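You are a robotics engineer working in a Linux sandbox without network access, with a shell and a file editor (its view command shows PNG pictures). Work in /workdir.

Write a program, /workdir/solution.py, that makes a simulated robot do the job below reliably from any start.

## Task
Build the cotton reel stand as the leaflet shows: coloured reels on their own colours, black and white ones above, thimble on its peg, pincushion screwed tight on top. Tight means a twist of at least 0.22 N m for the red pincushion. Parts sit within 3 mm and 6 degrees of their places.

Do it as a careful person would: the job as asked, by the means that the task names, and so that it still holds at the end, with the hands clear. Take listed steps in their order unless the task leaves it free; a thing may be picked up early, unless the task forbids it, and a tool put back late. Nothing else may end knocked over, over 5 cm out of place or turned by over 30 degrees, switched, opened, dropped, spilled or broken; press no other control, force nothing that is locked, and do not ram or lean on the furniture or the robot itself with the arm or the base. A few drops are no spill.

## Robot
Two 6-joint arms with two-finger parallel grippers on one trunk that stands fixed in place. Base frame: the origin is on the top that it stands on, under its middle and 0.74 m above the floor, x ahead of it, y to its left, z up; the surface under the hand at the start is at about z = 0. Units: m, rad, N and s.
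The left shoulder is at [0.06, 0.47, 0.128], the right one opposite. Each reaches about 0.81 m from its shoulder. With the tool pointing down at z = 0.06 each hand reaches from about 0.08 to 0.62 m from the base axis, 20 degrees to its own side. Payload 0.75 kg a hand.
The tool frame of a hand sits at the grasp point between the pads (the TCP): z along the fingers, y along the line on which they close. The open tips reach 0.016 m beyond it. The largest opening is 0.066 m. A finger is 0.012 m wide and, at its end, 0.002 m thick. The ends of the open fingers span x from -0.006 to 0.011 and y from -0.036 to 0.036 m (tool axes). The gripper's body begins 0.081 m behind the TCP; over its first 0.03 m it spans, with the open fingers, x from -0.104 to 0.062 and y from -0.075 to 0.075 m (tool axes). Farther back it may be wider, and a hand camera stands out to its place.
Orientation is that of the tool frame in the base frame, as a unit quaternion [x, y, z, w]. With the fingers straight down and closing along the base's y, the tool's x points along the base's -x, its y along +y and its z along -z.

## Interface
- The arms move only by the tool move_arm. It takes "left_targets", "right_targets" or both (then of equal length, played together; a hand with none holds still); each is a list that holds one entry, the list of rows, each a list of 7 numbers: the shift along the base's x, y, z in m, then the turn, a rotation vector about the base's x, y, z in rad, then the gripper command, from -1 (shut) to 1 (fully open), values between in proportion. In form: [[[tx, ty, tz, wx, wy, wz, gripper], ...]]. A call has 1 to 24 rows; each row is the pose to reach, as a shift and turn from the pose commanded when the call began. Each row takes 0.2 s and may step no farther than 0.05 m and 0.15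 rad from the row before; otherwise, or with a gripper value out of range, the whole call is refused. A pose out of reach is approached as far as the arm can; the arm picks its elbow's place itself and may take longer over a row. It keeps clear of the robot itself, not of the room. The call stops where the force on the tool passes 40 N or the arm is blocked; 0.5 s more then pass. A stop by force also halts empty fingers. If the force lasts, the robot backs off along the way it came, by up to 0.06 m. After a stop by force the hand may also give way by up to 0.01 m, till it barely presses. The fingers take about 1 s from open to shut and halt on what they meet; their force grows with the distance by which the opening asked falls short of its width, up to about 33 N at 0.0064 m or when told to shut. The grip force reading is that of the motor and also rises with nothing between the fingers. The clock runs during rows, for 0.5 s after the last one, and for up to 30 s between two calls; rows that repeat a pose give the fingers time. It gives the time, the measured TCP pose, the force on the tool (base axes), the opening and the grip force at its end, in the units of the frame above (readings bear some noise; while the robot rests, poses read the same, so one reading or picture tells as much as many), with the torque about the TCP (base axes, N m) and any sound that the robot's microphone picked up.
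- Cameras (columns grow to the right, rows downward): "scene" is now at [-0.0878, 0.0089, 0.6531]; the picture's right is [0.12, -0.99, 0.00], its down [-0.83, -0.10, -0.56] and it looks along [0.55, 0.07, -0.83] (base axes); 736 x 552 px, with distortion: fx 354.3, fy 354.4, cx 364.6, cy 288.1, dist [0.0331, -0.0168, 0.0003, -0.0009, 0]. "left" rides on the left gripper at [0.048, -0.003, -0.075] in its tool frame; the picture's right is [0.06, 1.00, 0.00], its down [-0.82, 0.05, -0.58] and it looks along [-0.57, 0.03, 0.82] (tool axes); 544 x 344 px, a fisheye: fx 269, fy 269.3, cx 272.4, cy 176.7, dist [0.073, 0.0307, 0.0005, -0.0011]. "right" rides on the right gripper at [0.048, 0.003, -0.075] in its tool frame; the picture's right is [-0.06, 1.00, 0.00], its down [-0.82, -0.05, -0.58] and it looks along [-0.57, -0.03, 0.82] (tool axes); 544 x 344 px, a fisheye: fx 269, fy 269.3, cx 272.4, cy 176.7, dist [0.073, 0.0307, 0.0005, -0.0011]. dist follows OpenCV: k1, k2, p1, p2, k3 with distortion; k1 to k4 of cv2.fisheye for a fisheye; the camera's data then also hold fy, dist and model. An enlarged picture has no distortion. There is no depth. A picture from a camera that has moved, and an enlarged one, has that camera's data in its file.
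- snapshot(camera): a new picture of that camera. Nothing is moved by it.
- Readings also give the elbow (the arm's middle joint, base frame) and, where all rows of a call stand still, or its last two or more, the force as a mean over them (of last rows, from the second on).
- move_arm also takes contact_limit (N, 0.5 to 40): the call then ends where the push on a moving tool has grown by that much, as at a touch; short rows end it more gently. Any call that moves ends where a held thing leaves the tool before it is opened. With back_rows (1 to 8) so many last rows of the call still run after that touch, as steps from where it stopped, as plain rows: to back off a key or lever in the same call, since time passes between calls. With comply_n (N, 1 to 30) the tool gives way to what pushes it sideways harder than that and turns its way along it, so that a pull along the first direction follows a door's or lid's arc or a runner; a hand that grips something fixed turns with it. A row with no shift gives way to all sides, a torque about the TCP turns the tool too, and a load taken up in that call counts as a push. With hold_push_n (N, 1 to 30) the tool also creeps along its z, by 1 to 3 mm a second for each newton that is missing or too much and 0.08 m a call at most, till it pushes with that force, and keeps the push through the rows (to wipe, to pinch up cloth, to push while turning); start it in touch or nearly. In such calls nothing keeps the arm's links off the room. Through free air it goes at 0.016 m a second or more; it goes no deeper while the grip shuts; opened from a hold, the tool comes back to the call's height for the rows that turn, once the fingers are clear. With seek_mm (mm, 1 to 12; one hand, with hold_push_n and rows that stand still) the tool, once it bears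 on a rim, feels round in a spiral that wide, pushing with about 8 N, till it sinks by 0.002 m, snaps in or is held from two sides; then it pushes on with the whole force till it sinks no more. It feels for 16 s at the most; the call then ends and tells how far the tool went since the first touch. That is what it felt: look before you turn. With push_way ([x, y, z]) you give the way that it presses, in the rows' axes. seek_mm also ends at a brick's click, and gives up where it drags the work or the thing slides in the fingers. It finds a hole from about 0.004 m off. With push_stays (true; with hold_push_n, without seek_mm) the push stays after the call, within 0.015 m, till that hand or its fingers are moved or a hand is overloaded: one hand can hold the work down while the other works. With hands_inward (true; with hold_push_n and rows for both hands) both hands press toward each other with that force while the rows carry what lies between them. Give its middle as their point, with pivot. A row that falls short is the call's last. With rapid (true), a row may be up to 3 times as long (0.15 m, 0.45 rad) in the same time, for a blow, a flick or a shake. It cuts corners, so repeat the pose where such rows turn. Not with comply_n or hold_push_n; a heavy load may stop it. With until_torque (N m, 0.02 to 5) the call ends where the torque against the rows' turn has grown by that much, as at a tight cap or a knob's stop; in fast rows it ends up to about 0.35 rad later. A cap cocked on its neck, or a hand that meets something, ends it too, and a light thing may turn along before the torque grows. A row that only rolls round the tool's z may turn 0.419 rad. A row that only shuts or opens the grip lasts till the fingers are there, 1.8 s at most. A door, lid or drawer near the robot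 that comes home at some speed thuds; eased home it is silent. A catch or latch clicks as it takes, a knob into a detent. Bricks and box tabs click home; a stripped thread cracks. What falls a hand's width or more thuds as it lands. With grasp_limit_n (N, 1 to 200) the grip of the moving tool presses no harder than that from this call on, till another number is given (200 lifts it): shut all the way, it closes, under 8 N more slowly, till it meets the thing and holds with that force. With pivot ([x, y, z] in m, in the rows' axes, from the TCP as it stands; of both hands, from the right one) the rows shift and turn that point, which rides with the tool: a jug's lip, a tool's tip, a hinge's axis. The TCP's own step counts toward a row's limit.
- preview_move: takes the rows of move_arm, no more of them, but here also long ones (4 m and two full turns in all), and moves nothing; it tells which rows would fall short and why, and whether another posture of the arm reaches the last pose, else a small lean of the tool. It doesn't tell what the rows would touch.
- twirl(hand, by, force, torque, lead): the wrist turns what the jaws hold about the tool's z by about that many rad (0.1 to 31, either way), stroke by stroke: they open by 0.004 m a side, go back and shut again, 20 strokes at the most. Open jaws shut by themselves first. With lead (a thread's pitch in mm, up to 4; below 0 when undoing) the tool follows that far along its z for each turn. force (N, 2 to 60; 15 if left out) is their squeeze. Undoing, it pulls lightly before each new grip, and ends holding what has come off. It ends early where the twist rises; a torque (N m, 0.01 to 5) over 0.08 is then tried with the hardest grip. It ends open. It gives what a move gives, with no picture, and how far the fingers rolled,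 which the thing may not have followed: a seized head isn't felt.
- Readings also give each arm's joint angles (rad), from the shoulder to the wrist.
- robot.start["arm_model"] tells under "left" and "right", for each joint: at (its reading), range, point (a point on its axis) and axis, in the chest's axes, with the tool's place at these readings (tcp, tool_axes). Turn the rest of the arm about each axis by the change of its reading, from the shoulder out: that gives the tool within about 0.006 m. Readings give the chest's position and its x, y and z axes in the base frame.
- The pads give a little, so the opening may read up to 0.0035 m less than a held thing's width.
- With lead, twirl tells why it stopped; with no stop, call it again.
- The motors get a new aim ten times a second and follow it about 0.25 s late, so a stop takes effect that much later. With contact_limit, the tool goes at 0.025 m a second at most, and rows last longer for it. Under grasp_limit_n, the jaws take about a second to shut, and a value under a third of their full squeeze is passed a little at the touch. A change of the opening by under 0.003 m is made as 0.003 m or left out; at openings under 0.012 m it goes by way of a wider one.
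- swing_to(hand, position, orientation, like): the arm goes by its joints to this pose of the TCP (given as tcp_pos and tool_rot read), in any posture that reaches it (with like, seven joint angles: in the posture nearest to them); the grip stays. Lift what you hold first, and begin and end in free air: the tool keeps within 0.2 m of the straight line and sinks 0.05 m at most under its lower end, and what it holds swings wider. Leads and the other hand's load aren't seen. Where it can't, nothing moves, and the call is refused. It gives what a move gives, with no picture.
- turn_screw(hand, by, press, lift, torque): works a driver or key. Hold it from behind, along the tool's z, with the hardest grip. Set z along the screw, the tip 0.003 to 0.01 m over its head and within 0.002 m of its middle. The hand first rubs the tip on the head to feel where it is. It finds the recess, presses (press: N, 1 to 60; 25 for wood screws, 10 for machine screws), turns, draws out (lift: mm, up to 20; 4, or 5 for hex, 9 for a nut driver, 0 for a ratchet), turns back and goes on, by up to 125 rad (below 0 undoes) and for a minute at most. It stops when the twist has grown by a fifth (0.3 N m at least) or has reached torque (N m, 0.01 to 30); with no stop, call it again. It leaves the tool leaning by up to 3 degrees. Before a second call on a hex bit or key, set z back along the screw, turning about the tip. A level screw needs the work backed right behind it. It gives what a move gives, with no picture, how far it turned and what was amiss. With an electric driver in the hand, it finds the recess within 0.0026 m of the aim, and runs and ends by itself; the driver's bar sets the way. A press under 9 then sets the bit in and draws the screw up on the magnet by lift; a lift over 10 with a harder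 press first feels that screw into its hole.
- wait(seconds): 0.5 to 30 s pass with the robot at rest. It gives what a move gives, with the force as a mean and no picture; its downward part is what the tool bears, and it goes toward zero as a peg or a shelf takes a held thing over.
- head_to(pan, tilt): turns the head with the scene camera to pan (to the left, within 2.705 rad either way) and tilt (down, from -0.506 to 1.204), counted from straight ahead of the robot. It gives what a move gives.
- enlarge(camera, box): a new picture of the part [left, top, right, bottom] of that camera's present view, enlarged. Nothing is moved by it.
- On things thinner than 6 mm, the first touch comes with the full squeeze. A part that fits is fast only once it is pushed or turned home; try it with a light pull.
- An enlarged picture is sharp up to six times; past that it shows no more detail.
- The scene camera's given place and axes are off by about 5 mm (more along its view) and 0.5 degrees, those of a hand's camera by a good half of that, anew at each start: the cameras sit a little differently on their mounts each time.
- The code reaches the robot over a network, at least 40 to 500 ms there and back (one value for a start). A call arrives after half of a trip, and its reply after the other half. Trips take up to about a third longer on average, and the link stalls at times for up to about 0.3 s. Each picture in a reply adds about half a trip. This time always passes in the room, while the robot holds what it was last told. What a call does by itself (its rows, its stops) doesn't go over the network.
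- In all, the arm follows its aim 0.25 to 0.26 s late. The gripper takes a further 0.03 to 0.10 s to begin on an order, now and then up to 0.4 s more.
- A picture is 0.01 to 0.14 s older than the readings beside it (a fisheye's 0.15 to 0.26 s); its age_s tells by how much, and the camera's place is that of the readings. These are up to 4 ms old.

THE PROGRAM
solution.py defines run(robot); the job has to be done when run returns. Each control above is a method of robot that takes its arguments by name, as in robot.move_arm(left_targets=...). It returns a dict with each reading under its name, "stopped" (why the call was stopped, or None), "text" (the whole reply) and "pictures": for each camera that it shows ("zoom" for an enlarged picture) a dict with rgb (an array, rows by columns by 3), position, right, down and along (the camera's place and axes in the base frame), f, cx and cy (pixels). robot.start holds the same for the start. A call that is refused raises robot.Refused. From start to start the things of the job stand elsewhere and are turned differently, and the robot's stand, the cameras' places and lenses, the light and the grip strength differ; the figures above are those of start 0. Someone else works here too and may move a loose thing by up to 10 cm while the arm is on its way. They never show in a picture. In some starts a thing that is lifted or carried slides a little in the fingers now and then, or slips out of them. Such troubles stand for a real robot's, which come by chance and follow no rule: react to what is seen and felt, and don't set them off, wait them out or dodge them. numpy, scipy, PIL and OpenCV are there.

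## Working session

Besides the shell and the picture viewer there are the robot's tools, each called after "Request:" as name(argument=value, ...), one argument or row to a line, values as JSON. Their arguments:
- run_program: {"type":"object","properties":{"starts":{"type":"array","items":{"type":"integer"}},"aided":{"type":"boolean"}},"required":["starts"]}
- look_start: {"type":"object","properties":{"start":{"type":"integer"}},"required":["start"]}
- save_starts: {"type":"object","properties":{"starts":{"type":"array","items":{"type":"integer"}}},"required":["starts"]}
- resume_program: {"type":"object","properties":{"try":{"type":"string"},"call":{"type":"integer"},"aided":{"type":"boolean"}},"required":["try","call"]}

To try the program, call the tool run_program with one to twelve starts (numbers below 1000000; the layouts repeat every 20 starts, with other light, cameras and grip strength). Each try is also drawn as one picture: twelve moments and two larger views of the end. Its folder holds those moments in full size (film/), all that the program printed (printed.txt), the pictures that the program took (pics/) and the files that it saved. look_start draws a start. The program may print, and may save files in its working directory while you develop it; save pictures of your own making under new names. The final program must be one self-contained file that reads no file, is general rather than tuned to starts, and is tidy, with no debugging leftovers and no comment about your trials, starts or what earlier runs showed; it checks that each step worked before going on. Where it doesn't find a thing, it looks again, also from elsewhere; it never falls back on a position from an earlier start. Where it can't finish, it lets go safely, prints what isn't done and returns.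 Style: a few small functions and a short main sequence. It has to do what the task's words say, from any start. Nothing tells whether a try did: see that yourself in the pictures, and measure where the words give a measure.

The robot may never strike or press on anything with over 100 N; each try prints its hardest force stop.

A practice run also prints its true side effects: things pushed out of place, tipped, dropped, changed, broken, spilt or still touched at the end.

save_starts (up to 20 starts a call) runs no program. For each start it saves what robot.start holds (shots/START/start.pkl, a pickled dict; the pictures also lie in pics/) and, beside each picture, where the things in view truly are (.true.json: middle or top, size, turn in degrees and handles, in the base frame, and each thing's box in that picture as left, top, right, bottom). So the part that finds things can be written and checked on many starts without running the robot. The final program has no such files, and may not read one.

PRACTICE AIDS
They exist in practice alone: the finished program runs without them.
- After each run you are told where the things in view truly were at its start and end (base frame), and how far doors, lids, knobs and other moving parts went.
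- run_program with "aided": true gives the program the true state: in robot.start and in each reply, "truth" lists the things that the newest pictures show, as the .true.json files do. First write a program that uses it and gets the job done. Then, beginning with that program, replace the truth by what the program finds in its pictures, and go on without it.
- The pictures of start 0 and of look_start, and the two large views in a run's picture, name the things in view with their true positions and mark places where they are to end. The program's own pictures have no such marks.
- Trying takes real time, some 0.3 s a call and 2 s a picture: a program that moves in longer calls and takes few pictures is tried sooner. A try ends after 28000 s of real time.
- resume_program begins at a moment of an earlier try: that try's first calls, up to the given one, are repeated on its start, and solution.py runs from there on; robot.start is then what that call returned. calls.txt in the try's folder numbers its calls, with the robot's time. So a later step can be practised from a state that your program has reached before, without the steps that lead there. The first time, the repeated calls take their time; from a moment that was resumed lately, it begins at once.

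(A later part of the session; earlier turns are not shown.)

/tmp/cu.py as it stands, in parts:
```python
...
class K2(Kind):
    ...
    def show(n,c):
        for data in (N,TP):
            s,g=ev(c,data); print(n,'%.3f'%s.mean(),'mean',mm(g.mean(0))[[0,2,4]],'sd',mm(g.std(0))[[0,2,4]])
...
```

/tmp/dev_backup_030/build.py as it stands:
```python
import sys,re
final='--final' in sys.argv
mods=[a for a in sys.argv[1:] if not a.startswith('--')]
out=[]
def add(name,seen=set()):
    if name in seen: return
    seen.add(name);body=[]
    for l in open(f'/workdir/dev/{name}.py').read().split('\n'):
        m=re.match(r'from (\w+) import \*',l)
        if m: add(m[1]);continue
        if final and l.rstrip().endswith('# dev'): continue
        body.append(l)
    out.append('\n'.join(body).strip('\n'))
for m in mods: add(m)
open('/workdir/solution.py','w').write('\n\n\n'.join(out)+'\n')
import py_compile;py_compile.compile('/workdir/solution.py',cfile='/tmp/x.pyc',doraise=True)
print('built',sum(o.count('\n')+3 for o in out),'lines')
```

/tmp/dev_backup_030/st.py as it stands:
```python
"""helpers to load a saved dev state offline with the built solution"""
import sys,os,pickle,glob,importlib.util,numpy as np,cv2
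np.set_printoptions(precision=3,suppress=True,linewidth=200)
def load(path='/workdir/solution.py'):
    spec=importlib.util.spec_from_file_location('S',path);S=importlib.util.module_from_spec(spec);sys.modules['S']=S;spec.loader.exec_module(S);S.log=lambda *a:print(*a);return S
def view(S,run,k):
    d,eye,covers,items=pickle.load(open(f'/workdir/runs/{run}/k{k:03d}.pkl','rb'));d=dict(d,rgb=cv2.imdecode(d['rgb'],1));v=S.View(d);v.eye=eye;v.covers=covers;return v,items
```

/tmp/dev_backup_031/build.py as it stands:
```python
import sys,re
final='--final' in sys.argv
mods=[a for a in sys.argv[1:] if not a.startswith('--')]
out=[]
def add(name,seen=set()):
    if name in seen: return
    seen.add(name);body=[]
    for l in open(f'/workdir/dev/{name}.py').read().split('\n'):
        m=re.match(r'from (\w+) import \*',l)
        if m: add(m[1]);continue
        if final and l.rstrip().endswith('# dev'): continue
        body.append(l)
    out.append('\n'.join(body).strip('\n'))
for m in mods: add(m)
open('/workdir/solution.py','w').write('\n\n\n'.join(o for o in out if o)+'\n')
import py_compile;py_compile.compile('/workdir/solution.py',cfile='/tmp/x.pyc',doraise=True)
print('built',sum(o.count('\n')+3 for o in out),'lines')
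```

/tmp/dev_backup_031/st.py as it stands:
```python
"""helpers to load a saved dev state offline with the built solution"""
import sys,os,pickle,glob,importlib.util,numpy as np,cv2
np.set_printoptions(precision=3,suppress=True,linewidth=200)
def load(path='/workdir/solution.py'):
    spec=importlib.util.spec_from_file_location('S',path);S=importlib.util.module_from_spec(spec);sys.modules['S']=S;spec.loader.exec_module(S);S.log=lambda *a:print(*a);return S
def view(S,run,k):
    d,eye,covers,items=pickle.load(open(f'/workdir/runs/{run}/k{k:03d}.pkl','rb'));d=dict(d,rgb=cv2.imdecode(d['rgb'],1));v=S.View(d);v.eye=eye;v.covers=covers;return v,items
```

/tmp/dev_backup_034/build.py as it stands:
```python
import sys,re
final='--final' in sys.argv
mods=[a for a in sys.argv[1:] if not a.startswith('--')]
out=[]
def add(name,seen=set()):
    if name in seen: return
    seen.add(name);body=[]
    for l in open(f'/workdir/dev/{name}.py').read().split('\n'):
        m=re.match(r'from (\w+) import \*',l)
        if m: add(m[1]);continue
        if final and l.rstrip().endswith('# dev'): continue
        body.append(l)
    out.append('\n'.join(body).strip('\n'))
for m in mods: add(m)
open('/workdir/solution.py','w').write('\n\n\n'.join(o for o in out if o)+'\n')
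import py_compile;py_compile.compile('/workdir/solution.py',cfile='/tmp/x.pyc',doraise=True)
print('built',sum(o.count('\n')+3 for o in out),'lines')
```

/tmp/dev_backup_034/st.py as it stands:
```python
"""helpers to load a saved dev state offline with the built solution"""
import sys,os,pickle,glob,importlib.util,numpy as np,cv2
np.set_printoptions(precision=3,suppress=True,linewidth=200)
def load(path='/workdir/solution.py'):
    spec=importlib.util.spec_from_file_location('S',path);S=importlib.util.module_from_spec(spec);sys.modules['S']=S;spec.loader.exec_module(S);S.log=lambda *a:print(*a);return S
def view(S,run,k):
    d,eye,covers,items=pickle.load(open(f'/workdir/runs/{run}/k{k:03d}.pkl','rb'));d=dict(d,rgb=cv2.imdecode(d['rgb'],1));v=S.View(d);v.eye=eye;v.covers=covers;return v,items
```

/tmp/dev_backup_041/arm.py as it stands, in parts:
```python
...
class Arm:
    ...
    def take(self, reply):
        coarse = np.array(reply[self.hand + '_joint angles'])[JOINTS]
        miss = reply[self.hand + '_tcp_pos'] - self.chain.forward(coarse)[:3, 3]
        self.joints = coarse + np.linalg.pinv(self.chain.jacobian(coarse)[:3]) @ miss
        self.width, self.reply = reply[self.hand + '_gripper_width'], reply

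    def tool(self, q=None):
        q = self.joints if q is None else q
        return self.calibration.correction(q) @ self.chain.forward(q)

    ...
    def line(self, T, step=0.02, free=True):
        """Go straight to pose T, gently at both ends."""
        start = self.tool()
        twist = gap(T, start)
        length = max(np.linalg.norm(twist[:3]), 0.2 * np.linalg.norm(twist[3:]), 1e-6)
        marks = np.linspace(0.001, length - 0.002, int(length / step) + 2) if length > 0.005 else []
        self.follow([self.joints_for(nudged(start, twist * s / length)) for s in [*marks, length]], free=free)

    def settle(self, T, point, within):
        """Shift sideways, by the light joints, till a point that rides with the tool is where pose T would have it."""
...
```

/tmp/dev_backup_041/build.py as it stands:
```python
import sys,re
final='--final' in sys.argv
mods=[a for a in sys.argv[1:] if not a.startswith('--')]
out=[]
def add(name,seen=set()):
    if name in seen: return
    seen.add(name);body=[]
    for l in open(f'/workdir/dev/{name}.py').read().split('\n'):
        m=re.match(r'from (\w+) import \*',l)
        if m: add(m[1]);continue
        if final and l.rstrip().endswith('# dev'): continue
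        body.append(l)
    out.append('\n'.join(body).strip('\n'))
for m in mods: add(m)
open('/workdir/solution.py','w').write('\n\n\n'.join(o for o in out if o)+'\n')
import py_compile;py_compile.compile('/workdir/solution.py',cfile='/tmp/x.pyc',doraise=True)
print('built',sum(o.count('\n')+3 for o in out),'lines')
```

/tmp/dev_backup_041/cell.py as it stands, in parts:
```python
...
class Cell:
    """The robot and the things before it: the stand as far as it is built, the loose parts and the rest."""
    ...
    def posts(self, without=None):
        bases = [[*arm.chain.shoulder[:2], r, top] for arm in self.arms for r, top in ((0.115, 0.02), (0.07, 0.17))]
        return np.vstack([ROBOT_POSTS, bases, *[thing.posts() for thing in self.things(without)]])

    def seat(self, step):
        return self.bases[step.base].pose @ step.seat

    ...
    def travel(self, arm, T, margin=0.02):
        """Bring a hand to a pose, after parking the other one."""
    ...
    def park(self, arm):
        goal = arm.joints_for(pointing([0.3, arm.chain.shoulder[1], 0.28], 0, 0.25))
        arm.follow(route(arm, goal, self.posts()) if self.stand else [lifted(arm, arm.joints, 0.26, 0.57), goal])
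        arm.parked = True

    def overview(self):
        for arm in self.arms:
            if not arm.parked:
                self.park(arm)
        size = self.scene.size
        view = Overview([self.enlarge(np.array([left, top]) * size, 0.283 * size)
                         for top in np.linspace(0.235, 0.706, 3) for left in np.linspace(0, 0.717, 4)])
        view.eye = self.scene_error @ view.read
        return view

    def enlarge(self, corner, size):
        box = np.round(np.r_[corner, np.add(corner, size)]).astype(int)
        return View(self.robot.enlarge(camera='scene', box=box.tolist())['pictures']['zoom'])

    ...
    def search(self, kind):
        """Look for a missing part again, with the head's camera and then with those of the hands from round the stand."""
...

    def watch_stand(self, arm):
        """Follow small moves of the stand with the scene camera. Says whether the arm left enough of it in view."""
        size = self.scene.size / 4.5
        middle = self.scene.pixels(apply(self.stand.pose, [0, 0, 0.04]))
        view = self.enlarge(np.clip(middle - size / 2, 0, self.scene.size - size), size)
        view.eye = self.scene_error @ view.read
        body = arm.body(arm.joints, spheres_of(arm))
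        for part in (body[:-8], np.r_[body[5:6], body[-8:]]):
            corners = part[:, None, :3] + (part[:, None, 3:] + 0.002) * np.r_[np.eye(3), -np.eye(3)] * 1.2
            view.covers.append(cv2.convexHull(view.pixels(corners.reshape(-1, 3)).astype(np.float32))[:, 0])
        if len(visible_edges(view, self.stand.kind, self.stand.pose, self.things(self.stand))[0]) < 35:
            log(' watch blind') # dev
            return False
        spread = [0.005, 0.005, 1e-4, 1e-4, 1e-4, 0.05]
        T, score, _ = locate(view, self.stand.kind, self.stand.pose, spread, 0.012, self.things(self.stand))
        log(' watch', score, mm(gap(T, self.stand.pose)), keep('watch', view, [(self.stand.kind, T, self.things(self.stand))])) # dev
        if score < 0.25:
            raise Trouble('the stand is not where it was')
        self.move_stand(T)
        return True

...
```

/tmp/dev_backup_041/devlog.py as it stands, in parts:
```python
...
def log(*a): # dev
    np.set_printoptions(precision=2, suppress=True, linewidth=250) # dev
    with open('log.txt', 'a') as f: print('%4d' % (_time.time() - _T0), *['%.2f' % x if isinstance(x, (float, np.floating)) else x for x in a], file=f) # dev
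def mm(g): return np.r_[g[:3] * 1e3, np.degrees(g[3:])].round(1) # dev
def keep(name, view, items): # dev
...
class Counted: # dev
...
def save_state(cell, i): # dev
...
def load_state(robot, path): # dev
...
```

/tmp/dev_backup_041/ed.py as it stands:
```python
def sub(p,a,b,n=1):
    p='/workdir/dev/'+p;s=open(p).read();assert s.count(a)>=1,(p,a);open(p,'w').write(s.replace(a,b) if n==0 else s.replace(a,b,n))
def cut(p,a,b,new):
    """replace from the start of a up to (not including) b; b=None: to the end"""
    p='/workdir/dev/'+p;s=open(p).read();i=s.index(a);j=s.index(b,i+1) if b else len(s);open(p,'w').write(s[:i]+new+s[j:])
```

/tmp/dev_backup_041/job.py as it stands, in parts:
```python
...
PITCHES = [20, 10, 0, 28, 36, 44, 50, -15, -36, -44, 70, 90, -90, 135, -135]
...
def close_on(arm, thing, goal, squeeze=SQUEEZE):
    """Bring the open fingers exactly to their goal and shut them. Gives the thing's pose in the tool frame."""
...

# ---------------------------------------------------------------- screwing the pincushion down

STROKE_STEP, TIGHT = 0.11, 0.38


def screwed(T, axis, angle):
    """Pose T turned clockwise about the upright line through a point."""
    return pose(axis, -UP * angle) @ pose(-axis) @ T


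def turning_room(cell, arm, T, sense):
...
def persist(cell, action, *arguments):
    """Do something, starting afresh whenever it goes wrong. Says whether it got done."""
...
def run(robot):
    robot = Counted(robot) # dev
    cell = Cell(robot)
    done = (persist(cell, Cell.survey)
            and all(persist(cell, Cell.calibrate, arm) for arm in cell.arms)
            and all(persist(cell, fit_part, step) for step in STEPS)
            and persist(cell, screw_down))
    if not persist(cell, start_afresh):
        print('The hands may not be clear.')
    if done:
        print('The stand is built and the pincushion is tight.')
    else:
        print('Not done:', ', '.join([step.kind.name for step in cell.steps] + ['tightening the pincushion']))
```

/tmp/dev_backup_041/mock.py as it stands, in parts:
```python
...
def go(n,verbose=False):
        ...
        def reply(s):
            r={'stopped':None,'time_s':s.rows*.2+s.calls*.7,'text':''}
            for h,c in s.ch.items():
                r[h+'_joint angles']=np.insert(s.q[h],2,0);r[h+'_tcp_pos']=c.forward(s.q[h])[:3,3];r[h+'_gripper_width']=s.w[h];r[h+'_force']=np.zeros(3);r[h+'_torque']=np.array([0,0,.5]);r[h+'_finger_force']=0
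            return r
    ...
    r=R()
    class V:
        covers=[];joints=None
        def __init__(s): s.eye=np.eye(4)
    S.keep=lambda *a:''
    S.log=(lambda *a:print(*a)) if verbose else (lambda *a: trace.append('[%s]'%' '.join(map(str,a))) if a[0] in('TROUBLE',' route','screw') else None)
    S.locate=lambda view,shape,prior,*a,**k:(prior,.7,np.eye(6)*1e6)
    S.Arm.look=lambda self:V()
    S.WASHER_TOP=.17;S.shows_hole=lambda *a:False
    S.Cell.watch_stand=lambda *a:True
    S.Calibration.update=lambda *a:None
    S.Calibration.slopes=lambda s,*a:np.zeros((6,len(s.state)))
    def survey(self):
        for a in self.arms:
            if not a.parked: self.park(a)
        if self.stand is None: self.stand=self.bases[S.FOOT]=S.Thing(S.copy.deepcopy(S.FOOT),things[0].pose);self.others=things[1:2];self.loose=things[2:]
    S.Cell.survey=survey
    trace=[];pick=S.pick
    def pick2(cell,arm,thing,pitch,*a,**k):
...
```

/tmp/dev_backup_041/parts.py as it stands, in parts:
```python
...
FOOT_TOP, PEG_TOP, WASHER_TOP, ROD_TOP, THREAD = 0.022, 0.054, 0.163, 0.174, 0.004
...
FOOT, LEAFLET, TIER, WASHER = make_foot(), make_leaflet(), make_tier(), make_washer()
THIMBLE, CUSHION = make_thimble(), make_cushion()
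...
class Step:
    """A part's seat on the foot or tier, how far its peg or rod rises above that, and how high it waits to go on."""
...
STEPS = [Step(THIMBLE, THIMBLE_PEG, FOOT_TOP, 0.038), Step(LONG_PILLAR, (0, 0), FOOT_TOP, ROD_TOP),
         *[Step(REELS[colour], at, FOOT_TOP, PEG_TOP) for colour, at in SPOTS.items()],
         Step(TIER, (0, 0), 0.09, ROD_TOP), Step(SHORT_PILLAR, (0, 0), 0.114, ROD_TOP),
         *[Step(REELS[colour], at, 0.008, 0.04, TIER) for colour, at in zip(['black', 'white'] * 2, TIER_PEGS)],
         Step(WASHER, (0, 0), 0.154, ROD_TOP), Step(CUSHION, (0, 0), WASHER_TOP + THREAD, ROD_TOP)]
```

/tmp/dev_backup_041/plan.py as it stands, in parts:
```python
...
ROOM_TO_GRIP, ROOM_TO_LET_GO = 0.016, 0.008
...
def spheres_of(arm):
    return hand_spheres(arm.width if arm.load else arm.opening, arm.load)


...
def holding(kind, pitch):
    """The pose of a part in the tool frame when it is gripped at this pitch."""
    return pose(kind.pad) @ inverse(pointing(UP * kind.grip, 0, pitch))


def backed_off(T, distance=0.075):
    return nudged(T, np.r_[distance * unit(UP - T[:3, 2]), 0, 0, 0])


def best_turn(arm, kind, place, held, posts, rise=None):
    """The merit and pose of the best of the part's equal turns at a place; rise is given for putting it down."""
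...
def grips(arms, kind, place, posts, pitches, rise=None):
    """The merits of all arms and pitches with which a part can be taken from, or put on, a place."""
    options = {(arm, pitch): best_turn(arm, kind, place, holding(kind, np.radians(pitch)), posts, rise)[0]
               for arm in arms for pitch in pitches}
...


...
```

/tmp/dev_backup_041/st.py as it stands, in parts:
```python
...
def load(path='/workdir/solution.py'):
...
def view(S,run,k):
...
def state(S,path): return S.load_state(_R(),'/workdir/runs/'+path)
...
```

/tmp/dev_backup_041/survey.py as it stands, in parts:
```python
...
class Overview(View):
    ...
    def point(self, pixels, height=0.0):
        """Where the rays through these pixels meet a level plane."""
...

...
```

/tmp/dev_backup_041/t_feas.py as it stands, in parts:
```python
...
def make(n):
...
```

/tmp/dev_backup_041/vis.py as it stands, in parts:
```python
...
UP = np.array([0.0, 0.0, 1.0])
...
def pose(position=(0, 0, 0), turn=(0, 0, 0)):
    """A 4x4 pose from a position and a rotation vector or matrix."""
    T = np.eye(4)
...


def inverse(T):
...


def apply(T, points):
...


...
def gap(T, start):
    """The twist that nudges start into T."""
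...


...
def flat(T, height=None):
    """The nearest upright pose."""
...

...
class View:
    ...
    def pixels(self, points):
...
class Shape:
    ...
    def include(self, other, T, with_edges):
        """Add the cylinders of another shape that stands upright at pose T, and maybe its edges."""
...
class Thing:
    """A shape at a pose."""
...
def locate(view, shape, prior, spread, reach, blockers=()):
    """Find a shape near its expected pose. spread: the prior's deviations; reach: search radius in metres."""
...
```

```bash
cd /workdir; cat > /tmp/t4.py <<'E'
import sys,re;sys.path.insert(0,'/workdir/dev')
from st import *
S=load()
shape=S.copy.deepcopy(S.TIER)
for s in S.STEPS[12:16]: shape.include(s.kind,s.seat,True)
for n in range(100,110):
    run='042_start%d'%n;L=open('runs/%s/log.txt'%run).read().split('\n');step=None;out=[]
    c=state(S,run+'/state17.pkl')
    for l in L:
        m=re.search(r'== step (\d+)',l)
        if m: step=int(m[1])%100;continue
        m=re.search(r'(watch|stand|survey \d|check|sight pincushion).* k(\d+)',l)
        if m and step and step>=15 and not(step==15 and m[1]!='check') and not (step==17 and m[1].startswith('sight')):
            v,it=view(S,run,int(m[2]))
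            foot=[T for name,T,_ in it if name=='foot'];foot=foot[0] if foot else c.stand.pose
            bl=[S.Thing(c.stand.kind,foot)]
            if m[1]=='stand' and step>15: bl.append(S.Thing(S.STEPS[step].kind,it[0][1]))
            if step>=18: bl.append(S.Thing(S.CUSHION,foot@S.pose([0,0,.164])))
            T0=foot@S.pose([0,0,.09]);T,sc,_=S.locate(v,shape,T0,[.002,.002,.001,.003,.003,.07],.003,bl)
            if step<19 or m[1].startswith('survey'): out.append('%d%s %+.1f(%.2f)'%(step,m[1][:2],np.degrees(S.gap(T,T0)[5]),sc))
    print(n,*out)
E
python3 /tmp/t4.py 2>&1 | cut -c1-220 | tail -12; echo "truth: +1 +1 -5 -5 +4 -1 +4 -3 0 0"
```

```text
100 15ch +1.4(0.44) 16wa +2.0(0.51) 16st +2.0(0.38) 16ch +2.3(0.43) 17wa +1.9(0.50) 17st +0.9(0.45) 18ch +1.1(0.45) 19su +1.4(0.52)
101 15ch +1.4(0.48) 16wa +1.1(0.53) 16st +1.2(0.59) 16ch +1.0(0.58) 17wa +1.1(0.53) 17st +1.2(0.46) 18ch +1.3(0.48) 19su +0.9(0.58)
102 15ch -4.1(0.45) 16wa -5.8(0.49) 16st -5.6(0.42) 16ch -5.3(0.42) 17wa -5.9(0.51) 17st -3.8(0.44) 18ch -4.1(0.44) 19su -6.1(0.53)
103 15ch -6.2(0.49) 16wa -5.3(0.59) 16st -5.5(0.63) 16ch -5.2(0.58) 17wa -5.1(0.60) 17st -5.2(0.48) 18ch -5.6(0.52) 19su -5.6(0.63)
104 15ch +2.7(0.47) 16wa +4.0(0.57) 16st +4.4(0.58) 16ch +4.2(0.61) 17wa +4.0(0.57) 17st +4.3(0.39) 18ch +4.1(0.42) 19su +3.6(0.58)
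105 15ch +1.2(0.57) 16wa +1.0(0.60) 16st -0.5(0.61) 16ch -0.3(0.58) 17wa +0.7(0.59) 17st +0.0(0.58) 18ch -0.3(0.54) 19su +0.0(0.59)
106 15ch +4.7(0.40) 16wa +4.6(0.51) 16st +3.1(0.50) 16ch +3.5(0.49) 17su +4.6(0.52) 17ch +0.0(0.00) 17su +4.6(0.52) 17ch +0.0(0.00) 17wa +4.4(0.51) 17st +5.3(0.38) 18ch +4.2(0.40) 19su +3.9(0.58)
107 15ch -3.3(0.48) 16wa -2.9(0.54) 16st -3.6(0.55) 16ch -3.0(0.54) 17wa -2.9(0.55) 17st -2.1(0.43) 18ch -3.1(0.45) 19su -2.6(0.54)
108 15ch -2.3(0.23) 15ch -0.2(0.46) 16wa -0.6(0.48) 16st +0.1(0.56) 16ch -0.2(0.55) 17wa -0.6(0.47) 17st -0.1(0.51) 18ch -0.3(0.53) 19su -1.0(0.52)
109 15ch +0.3(0.34) 15ch +0.1(0.44) 16wa -0.5(0.56) 16st +0.2(0.40) 16ch +0.4(0.38) 17wa -0.4(0.56) 17st -0.4(0.39) 18ch +0.1(0.39) 18su -1.0(0.57) 19su -1.1(0.57)
truth: +1 +1 -5 -5 +4 -1 +4 -3 0 0
```

```bash
cd /workdir; cat > /tmp/t5.py <<'E'
import sys,re;sys.path.insert(0,'/workdir/dev')
from st import *
S=load()
for n in (102,103,104,106,107,100):
    run='042_start%d'%n;L=open('runs/%s/log.txt'%run).read().split('\n');step=None;out={}
    c=state(S,run+'/state17.pkl');foot=c.stand.pose
    for l in L:
        m=re.search(r'== step (\d+)',l)
        if m: step=int(m[1])%100;continue
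        if step in (12,13,14,15):
            a=foot[:2,:2]@S.STEPS[step].seat[:2,3];t=np.array([-a[1],a[0]])/np.linalg.norm(a)
            m=re.search(r'^ *\d+ +(over|down|seat|check) ([\d.]+ )?\[(.*?)\]',l)
            if m: out.setdefault(step,[]).append('%s%+.1f'%(m[1][0],np.array(m[3].split()[:2],float)@t))
            m=re.search(r'check .* k(\d+)',l)
            if m:
                shape=S.copy.deepcopy(S.TIER)
                for s in S.STEPS[12:step+1]: shape.include(s.kind,s.seat,True)
                v,it=view(S,run,int(m[1]));T0=foot@S.pose([0,0,.09]);T,sc,_=S.locate(v,shape,T0,[.002,.002,.001,.003,.003,.07],.003,[S.Thing(c.stand.kind,foot)])
                out[step].append('=> %+.1f deg'%np.degrees(S.gap(T,T0)[5]))
    print(n,*[' '.join(v[-7:])+' |' for v in out.values()])
E
python3 /tmp/t5.py 2>&1 | cut -c1-260 | tail
```

```text
102 o-1.1 d+0.5 d-0.5 s-0.6 c-0.8 => +0.7 deg | o+0.2 d-0.7 d-0.6 s-0.9 c-0.9 => -0.9 deg | o-0.1 d+1.2 d+1.0 s+1.0 c+0.8 => -0.6 deg | o+0.1 d-1.5 d-0.6 s-0.2 c-2.2 => -4.1 deg |
103 o+0.3 d+1.1 d+1.8 s+1.3 c+1.3 => +2.2 deg | o-0.3 d-1.6 d-0.7 s-1.8 c-1.5 => -0.9 deg | o+0.4 d-1.1 d-1.2 s-1.0 c-1.1 => -2.7 deg | o+0.1 d-0.4 d-0.5 s-1.2 c-2.0 => -6.2 deg |
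104 d+1.8 o-0.1 d-0.4 d+0.4 s+0.0 c+0.8 => +5.0 deg | o+2.1 d-0.1 d+0.1 s+0.0 c+0.3 => +3.5 deg | o-0.3 d+0.0 d+0.1 s+0.2 c-0.1 => +4.6 deg | o+0.4 d-0.1 d-1.0 s-0.8 c-0.8 => +2.7 deg |
106 o-0.1 d+1.0 d+1.5 s+1.6 c+1.2 => +4.2 deg | o+0.5 d+0.1 d-0.9 s-1.0 c-1.0 => +4.4 deg | o-0.6 d+0.1 d+0.2 s+0.3 c+0.3 => +4.7 deg | o-0.2 d+0.2 d-0.1 s-0.1 c+0.2 => +4.7 deg |
107 o-0.6 d+0.5 d+0.1 s+0.1 c-0.6 => -0.8 deg | o-0.1 d-0.1 d-0.6 s-0.7 c-0.6 => -2.6 deg | o-0.2 d+0.3 d+0.4 s+0.3 c+0.3 => -2.7 deg | o-0.5 d-0.4 d-0.6 s-0.5 c-1.2 => -3.3 deg |
100 o+0.5 d-0.5 d-0.5 s-0.4 c-0.5 => -2.2 deg | o+0.3 d-0.2 d-0.1 s+0.2 c+0.2 => -0.7 deg | o-0.5 d-0.3 d-0.1 s-0.2 c+0.0 => +0.9 deg | o+0.3 d+0.8 d-0.3 s-0.2 c-0.1 => +1.4 deg |
```

```bash
cd /workdir/dev; python3 - <<'E'
from ed import *
sub('parts.py',"""Step(CUSHION, (0, 0), WASHER_TOP + THREAD, ROD_TOP)]""","""Step(CUSHION, (0, 0), WASHER_TOP + THREAD, ROD_TOP)]
UPPER_REELS = [step for step in STEPS if step.base is TIER]""")
sub('cell.py',"""    def overview(self):
        for arm in self.arms:
            if not arm.parked:
                self.park(arm)
        size""","""    def clear_view(self):
        for arm in self.arms:
            if not arm.parked:
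                self.park(arm)

    def overview(self):
        self.clear_view()
        size""")
sub('cell.py',"""    def watch_stand(self, arm):
        \"\"\"Follow small moves of the stand with the scene camera. Says whether the arm left enough of it in view.\"\"\"
        size = self.scene.size / 4.5
        middle = self.scene.pixels(apply(self.stand.pose, [0, 0, 0.04]))
        view = self.enlarge(np.clip(middle - size / 2, 0, self.scene.size - size), size)
        view.eye = self.scene_error @ view.read
        body = arm.body(arm.joints, spheres_of(arm))
""","""    def close_up(self):
        \"\"\"An enlarged view of the stand.\"\"\"
        size = self.scene.size / 4.5
        middle = self.scene.pixels(apply(self.stand.pose, [0, 0, 0.04]))
        view = self.enlarge(np.clip(middle - size / 2, 0, self.scene.size - size), size)
        view.eye = self.scene_error @ view.read
        return view

    def tier_turn(self):
        \"\"\"By how much the tier with its four reels is turned against the foot, or 0 if that doesn't show.\"\"\"
        self.clear_view()
        self.watch_stand(self.arms[0])
        view, tier, laden = self.close_up(), self.bases[TIER], copy.deepcopy(TIER)
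        for step in UPPER_REELS:
            laden.include(step.kind, step.seat, with_edges=True)
        square = flat(self.stand.pose, tier.pose[2, 3])
        T, score, _ = locate(view, laden, square, [0.002, 0.002, 0.001, 0.003, 0.003, 0.07], 0.003, [self.stand])
        log(' tier turn', score, mm(gap(T, square)), keep('tier', view, [(laden, T, [self.stand])])) # dev
        angle = gap(T, square)[5] if score > 0.3 else 0
        tier.pose = square @ pose(turn=UP * angle)
        return angle

    def watch_stand(self, arm):
        \"\"\"Follow small moves of the stand with the scene camera. Says whether the arm left enough of it in view.\"\"\"
        view, body = self.close_up(), arm.body(arm.joints, spheres_of(arm))
""")
sub('job.py',"""# ---------------------------------------------------------------- screwing the pincushion down

STROKE_STEP, TIGHT = 0.11, 0.38


def screwed(T, axis, angle):
    \"\"\"Pose T turned clockwise about the upright line through a point.\"\"\"
    return pose(axis, -UP * angle) @ pose(-axis) @ T

""","""# ---------------------------------------------------------------- setting the tier square

SQUARE_ENOUGH, REEL_PLAY = 0.045, 0.02


def screwed(T, axis, angle):
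    \"\"\"Pose T turned clockwise about the upright line through a point.\"\"\"
    return pose(axis, -UP * angle) @ pose(-axis) @ T


def turn_tier(cell, step, arm, pitch, angle):
    \"\"\"Grip the reel of this step where it sits, and take the tier clockwise by it.\"\"\"
    held, opening = holding(step.kind, np.radians(pitch)), step.kind.width + ROOM_TO_GRIP
    reel = Thing(step.kind, best_turn(arm, step.kind, cell.seat(step), held, cell.posts())[1])
    goal, arm.opening = reel.pose @ inverse(held), opening
    log('turn tier', step.kind.name, arm.hand, pitch) # dev
    cell.travel(arm, backed_off(goal))
    for distance in (0.035, 0.006):
        arm.line(backed_off(goal, distance))
    close_on(arm, reel, goal)
    there = screwed(arm.tool(), cell.stand.pose[:3, 3], angle)
    arm.line(there, free=False)
    arm.settle(there, step.kind.pad, 0.0005)
    log('  turned', mm(gap(arm.tool(), there))) # dev
    arm.grip(opening)
    arm.line(backed_off(arm.tool()))


def square_tier(cell):
    \"\"\"The tier has play on the rod, and putting its reels on turns it. Bring it back to the middle of that play.\"\"\"
    save_state(cell, 20) # dev
    for _ in range(4):
        angle = cell.tier_turn()
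        if abs(angle) < SQUARE_ENOUGH:
            return
        options = [(merit, step, *grip) for step in UPPER_REELS
                   for grip, merit in grips(cell.arms, step.kind, cell.seat(step), cell.posts(), PITCHES[:6]).items()]
        if not options:
            break
        turn_tier(cell, *max(options, key=lambda option: option[0])[1:], angle + np.sign(angle) * REEL_PLAY)
    print('The tier may be a little turned on the rod.')


# ---------------------------------------------------------------- screwing the pincushion down

STROKE_STEP, TIGHT = 0.11, 0.38

""")
sub('job.py',"""            and all(persist(cell, fit_part, step) for step in STEPS)
""","""            and all(persist(cell, fit_part, step) for step in STEPS[:-2])
            and persist(cell, square_tier)
            and all(persist(cell, fit_part, step) for step in STEPS[-2:])
""")
sub('mock.py',"S.shows_hole=lambda *a:False\n","S.shows_hole=lambda *a:False\n    angles=[0,.09];S.Cell.tier_turn=lambda c:(c.clear_view(),angles.pop())[1]\n")
E
cat > x_res.py <<'E'
from job import *
import glob as _g, re as _re, os as _os
def resync(cell, robot):
    for arm in cell.arms:
        arm.take(robot.start)
def run(robot):
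    robot = Counted(robot)
    best = None
    for d in _g.glob('/workdir/runs/042_start*'):
        c = load_state(robot, d + '/state16.pkl')
        e = abs(c.arms[0].reply['left_tcp_pos'] - np.array(robot.start['left_tcp_pos'])).max() + abs(c.arms[1].reply['right_tcp_pos'] - np.array(robot.start['right_tcp_pos'])).max()
        if best is None or e < best[0]: best = e, c, d
    cell = best[1]; print(best[0], best[2])
    resync(cell, robot)
    print(persist(cell, square_tier))
    persist(cell, start_afresh)
E
cd /workdir; python3 dev/build.py job; grep -h "== step 16" runs/042_start10{2,3,4,6}/log.txt; cat > /tmp/t6.py <<'E'
import sys;sys.path.insert(0,'/workdir/dev')
import t_feas as F, numpy as np
S=F.S
for n in list(range(20))+list(range(1000,1030)):
    c=F.make(n)
    for step in S.STEPS[:16]:
        c.loose.remove(next(t for t in c.loose if t.kind is step.kind));c.add(step)
    o=[(m,i,g[0].hand[0],g[1]) for i,step in enumerate(S.UPPER_REELS) for g,m in S.grips(c.arms,step.kind,c.seat(step),c.posts(),S.PITCHES[:6]).items()]
    print('%d:%d/%.1f'%(n,len(o),1e3*max(o)[0] if o else -99),end=' ',flush=True)
E
(timeout 500 python3 /tmp/t6.py 2>&1 | cut -c1-900 | tail -4) & (timeout 500 python3 dev/mock.py 0 7 2>&1 | cut -c1-200 | head -8); wait
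```

```text
built 1870 lines
 733 == step 16 call 440
 706 == step 16 call 421
 840 == step 16 call 476
 815 == step 16 call 432
0:24/7.6 1:32/7.7 2:32/7.6 3:34/7.8 4:26/7.7 5:29/7.8 6:29/7.7 7:34/7.8 8:28/7.7 9:28/7.7 10:29/7.7 11:28/7.6 12:27/7.8 13:32/7.6 14:28/7.7 15:28/7.8 16:29/7.7 17:36/7.7 18:28/7.7 19:30/7.6 1000:23/7.8 1001:28/7.6 1002:26/7.7 1003:26/7.7 1004:29/7.6 1005:28/7.8 1006:27/7.8 1007:30/7.6 1008:29/7.8 1009:28/7.7 1010:31/7.8 1011:27/7.6 1012:29/7.7 1013:32/7.8 1014:31/7.2 1015:30/7.7 1016:32/7.8 1017:36/7.7 1018:31/7.8 1019:28/7.7 1020:35/7.8 1021:30/7.7 1022:29/7.6 1023:29/7.6 1024:25/7.8 1025:27/7.7 1026:29/7.7 1027:27/7.6 1028:27/7.8 1029:30/7.8 
The stand is built and the pincushion is tight.
0 cpu 37 robot 877 calls 424 thi:l20 lon:r36 yel:l20 gre:l20 gre:r20 tea:r28 blu:l20 pur:l20 pin:l10 red:l20 ora:r20 tie:r10 tie:l20 sho:r28 bla:l20 whi:l20 bla:l20 whi:r20 was:l20 pin:r28 [screw left
The stand is built and the pincushion is tight.
7 cpu 36 robot 840 calls 385 thi:l20 lon:r28 yel:l20 gre:r20 [ route 28 1] tea:r20 blu:l-36 blu:l20 pur:l20 pin:l20 red:l20 ora:r20 tie:r20 sho:l20 bla:r28 whi:l20 bla:l20 whi:r20 was:l20 pin:r20 [scr
```

```bash
cd /workdir; python3 dev/build.py x_res
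```

```text
built 1887 lines
```

Request:
resume_program(
  try="042_start103",
  call=421,
)

```text
start 103: the program ran to its end; ended at 693 s after 28 calls; force stops 0; side effects: none; picture: runs/043_start103/film.png
truly, at the start (base frame, m): reel stand foot middle [0.306, 0.0, 0.087], turned -90.0 degrees; red cotton reel middle [0.281, 0.175, 0.021], turned -171.0 degrees; orange cotton reel middle [0.364, -0.142, 0.021], turned -3.0 degrees; yellow cotton reel middle [0.422, 0.318, 0.021], turned 108.0 degrees; green cotton reel middle [0.312, 0.374, 0.021], turned -179.0 degrees; teal cotton reel middle [0.462, -0.118, 0.021], turned -52.0 degrees; blue cotton reel middle [0.131, -0.072, 0.021], turned 144.0 degrees; purple cotton reel middle [0.237, 0.403, 0.021], turned 77.0 degrees; pink cotton reel middle [0.107, 0.165, 0.021], turned -46.0 degrees; white cotton reel middle [0.478, 0.104, 0.021], turned -116.0 degrees; black cotton reel middle [0.196, 0.131, 0.021], turned 95.0 degrees; white cotton reel middle [0.107, 0.223, 0.021], turned -172.0 degrees; black cotton reel middle [0.111, 0.328, 0.021], turned 24.0 degrees; silver thimble middle [0.383, 0.164, 0.012], turned 108.0 degrees; long turned pillar middle [0.466, -0.316, 0.034], turned 87.0 degrees; round tier middle [0.182, -0.312, 0.02], turned -94.0 degrees
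truly, at the end (base frame, m): reel stand foot middle [0.306, 0.0, 0.087], turned -90.0 degrees; red cotton reel middle [0.251, 0.001, 0.043], turned 176.0 degrees; orange cotton reel middle [0.272, -0.053, 0.043], turned 27.0 degrees; yellow cotton reel middle [0.325, -0.074, 0.043], turned 140.0 degrees; green cotton reel middle [0.378, -0.052, 0.043], turned -134.0 degrees; teal cotton reel middle [0.399, 0.0, 0.043], turned 6.0 degrees; blue cotton reel middle [0.377, 0.053, 0.043], turned 174.0 degrees; purple cotton reel middle [0.324, 0.075, 0.043], turned 62.0 degrees; pink cotton reel middle [0.273, 0.053, 0.043], turned -45.0 degrees; white cotton reel middle [0.351, 0.027, 0.121], turned -175.0 degrees; black cotton reel middle [0.352, -0.027, 0.121], turned 140.0 degrees; white cotton reel middle [0.299, -0.025, 0.121], turned 166.0 degrees; black cotton reel middle [0.298, 0.025, 0.121], turned -108.0 degrees; silver thimble middle [0.206, 0.0, 0.034], turned 79.0 degrees; long turned pillar middle [0.326, 0.0, 0.056], turned 118.0 degrees; round tier middle [0.325, 0.0, 0.11], turned -90.0 degrees
0.002799999999999969 /workdir/runs/042_start103
True
```

Request:
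resume_program(
  try="042_start104",
  call=476,
)

```text
start 104: the program ran to its end; ended at 774 s after 28 calls; force stops 0; side effects: none; picture: runs/044_start104/film.png
truly, at the start (base frame, m): reel stand foot middle [0.368, -0.047, 0.087], turned -90.0 degrees; red cotton reel middle [0.408, 0.15, 0.021], turned -19.0 degrees; orange cotton reel middle [0.41, -0.31, 0.021], turned 127.0 degrees; yellow cotton reel middle [0.178, -0.207, 0.021], turned -26.0 degrees; green cotton reel middle [0.324, 0.261, 0.021], turned -42.0 degrees; teal cotton reel middle [0.522, -0.113, 0.021], turned -10.0 degrees; blue cotton reel middle [0.102, 0.178, 0.021], turned -111.0 degrees; purple cotton reel middle [0.096, 0.07, 0.021], turned 169.0 degrees; pink cotton reel middle [0.525, 0.28, 0.021], turned 96.0 degrees; white cotton reel middle [0.418, -0.233, 0.021], turned -22.0 degrees; black cotton reel middle [0.184, 0.241, 0.021], turned 0.0 degrees; white cotton reel middle [0.265, 0.325, 0.021], turned 57.0 degrees; black cotton reel middle [0.387, 0.237, 0.021], turned -149.0 degrees; silver thimble middle [0.102, -0.005, 0.012], turned 172.0 degrees; long turned pillar middle [0.474, -0.329, 0.034], turned 154.0 degrees; round tier middle [0.278, -0.436, 0.02], turned -51.0 degrees
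truly, at the end (base frame, m): reel stand foot middle [0.368, -0.047, 0.087], turned -90.0 degrees; red cotton reel middle [0.313, -0.046, 0.043], turned 19.0 degrees; orange cotton reel middle [0.335, -0.098, 0.043], turned 179.0 degrees; yellow cotton reel middle [0.387, -0.12, 0.043], turned -37.0 degrees; green cotton reel middle [0.439, -0.101, 0.043], turned -87.0 degrees; teal cotton reel middle [0.461, -0.049, 0.043], turned 50.0 degrees; blue cotton reel middle [0.44, 0.006, 0.043], turned -82.0 degrees; purple cotton reel middle [0.387, 0.028, 0.043], turned -151.0 degrees; pink cotton reel middle [0.335, 0.006, 0.043], turned 51.0 degrees; white cotton reel middle [0.361, -0.072, 0.121], turned -7.0 degrees; black cotton reel middle [0.414, -0.074, 0.121], turned 46.0 degrees; white cotton reel middle [0.414, -0.021, 0.121], turned 17.0 degrees; black cotton reel middle [0.361, -0.02, 0.121], turned -170.0 degrees; silver thimble middle [0.267, -0.046, 0.034], turned 70.0 degrees; long turned pillar middle [0.387, -0.047, 0.056], turned -157.0 degrees; round tier middle [0.387, -0.047, 0.11], turned -1.0 degrees
0.00250000000000003 /workdir/runs/042_start104
True
```

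```bash
cd /workdir; for d in runs/043_* runs/044_*; do echo $d; cut -c1-150 $d/log.txt | head -24; done
```

```text
runs/043_start103
 517 == step 20 call 0
 522  watch 0.53 [ 0.1  0.1  0.  -0.   0.  -0. ] k001
 523  tier turn 0.57 [ 2.4  0.6 -0.1  0.  -0.  -5.2] k002
 524 turn tier black reel left 20
 532   at [ 0.2  0.3 -1.3  0.1 -0.1  0. ] width 30.40 23.10
 551   turned [-0.1 -0.   0.3 -0.2  0.1 -0. ]
 557  watch 0.53 [ 0.  0. -0. -0. -0. -0.] k003
 558  tier turn 0.47 [ 1.7  0.4  0.3 -0.  -0.   0.5] k004
 566 survey foot [0.55, 0.55] [-0.1  0.   0.  -0.   0.   0.1]
 567   on seat? 0.15 0.77
 567 found was 0.65 pin 0.53
 567 survey 2 missing [] k005
runs/044_start104
 563 == step 20 call 0
 567  watch 0.55 [-0.  0. -0. -0. -0. -0.] k001
 568  tier turn 0.55 [ 1.2 -0.1  1.2 -0.1  0.   4.1] k002
 569 turn tier white reel right 20
 576   at [-0.3 -0.5 -1.6  0.   0.2 -0.3] width 30.50 21.60
 589   turned [ 0.4  0.2  0.1  0.4  0.3 -0.4]
 595  watch 0.56 [ 0.   0.1 -0.  -0.  -0.   0. ] k003
 596  tier turn 0.56 [ 1.6  0.2  1.  -0.1  0.  -0.8] k004
 603 survey foot [0.55, 0.55] [-0.  0. -0. -0. -0. -0.]
 604   on seat? 0.19 0.90
 604 found was 0.59 pin 0.54
 604 survey 2 missing [] k005
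```

```bash
cd /workdir; grep -B5 TROUBLE runs/042_start104/log.txt | cut -c1-160; echo; grep -B5 -A6 TROUBLE runs/042_start109/log.txt | cut -c1-200 | head -16; python3 dev/build.py job --final; cp solution.py /tmp/final_045.py; rm -rf /tmp/dev_backup_044; cp -r dev /tmp/dev_backup_044; grep -nE '# dev|log\(|keep\(|save_state|pickle|open\(|truth|/workdir' solution.py | head; awk 'length>125{print FILENAME": "FNR": "length}' solution.py; python3 - <<'E'
import ast,builtins
src=open('/workdir/solution.py').read();t=ast.parse(src)
defs=set();used=set();attrs=set();meths=set()
for n in ast.walk(t):
    if isinstance(n,(ast.FunctionDef,ast.ClassDef)): defs.add(n.name)
    elif isinstance(n,ast.Name): (used if isinstance(n.ctx,ast.Load) else defs).add(n.id)
    elif isinstance(n,ast.arg): defs.add(n.arg)
    elif isinstance(n,ast.alias): defs.add((n.asname or n.name).split('.')[0])
    elif isinstance(n,ast.ExceptHandler) and n.name: defs.add(n.name)
    elif isinstance(n,ast.Attribute) and isinstance(n.ctx,ast.Load): attrs.add(n.attr)
print('undefined',used-defs-set(dir(builtins)));print('unused',defs-used-attrs)
E
grep -n '#' solution.py | grep -v -- '-----' | head
```

```text
 315   check 0.74 [ 1.2 -0.4 -1.9 -0.2 -0.1  0. ] open 56.00 k040
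 315 == step 6 call 203
 316 pick purple reel left 20
 318 sight purple reel left 0.67 [ 0.1 -2.3 -1.5 -0.1 -0.  -0. ] k041
 321   at [-0.3  0.  -0.4 -0.2  0.3  0.4] width 0.00 0.00
 321 TROUBLE Trouble('the purple reel was not gripped') call 209

1259   creep 0.25 0.31 [ -0.5   0.3  -0.3  -0.1   0.1 -12.4] w 45.60
1264   creep 0.29 0.36 [ -0.5   0.3  -0.3  -0.1   0.1 -14. ] w 45.60
1269   creep 0.32 0.37 [ -0.5   0.4  -0.2  -0.    0.  -16. ] w 45.60
1275   creep 0.36 0.45 [ -0.5   0.4  -0.1  -0.    0.  -17.6] w 45.60
1291 TEXT 531 ["right hand out of reach, approached as far as the arm can: row 1 (row 1: the arm can't take that pose from this posture; short by 0.0 m and 0.052 rad)"]
1291 TROUBLE Trouble('the right arm fell short') call 531
1291 == step 118 call 531
1292  route 53 0.97
1292   pin False [ 0.1 -0.2 -9.2 -1.   0.6  0.2]
1305 survey foot [0.53, 0.53] [-0.2 -0.1  0.  -0.   0.  -0. ]
1305 found
1305 survey 0 missing [] k097
built 1758 lines
115:    level = np.log(np.asarray(rgb, np.float32) + 12)
undefined set()
unused {'_', 'run'}
```

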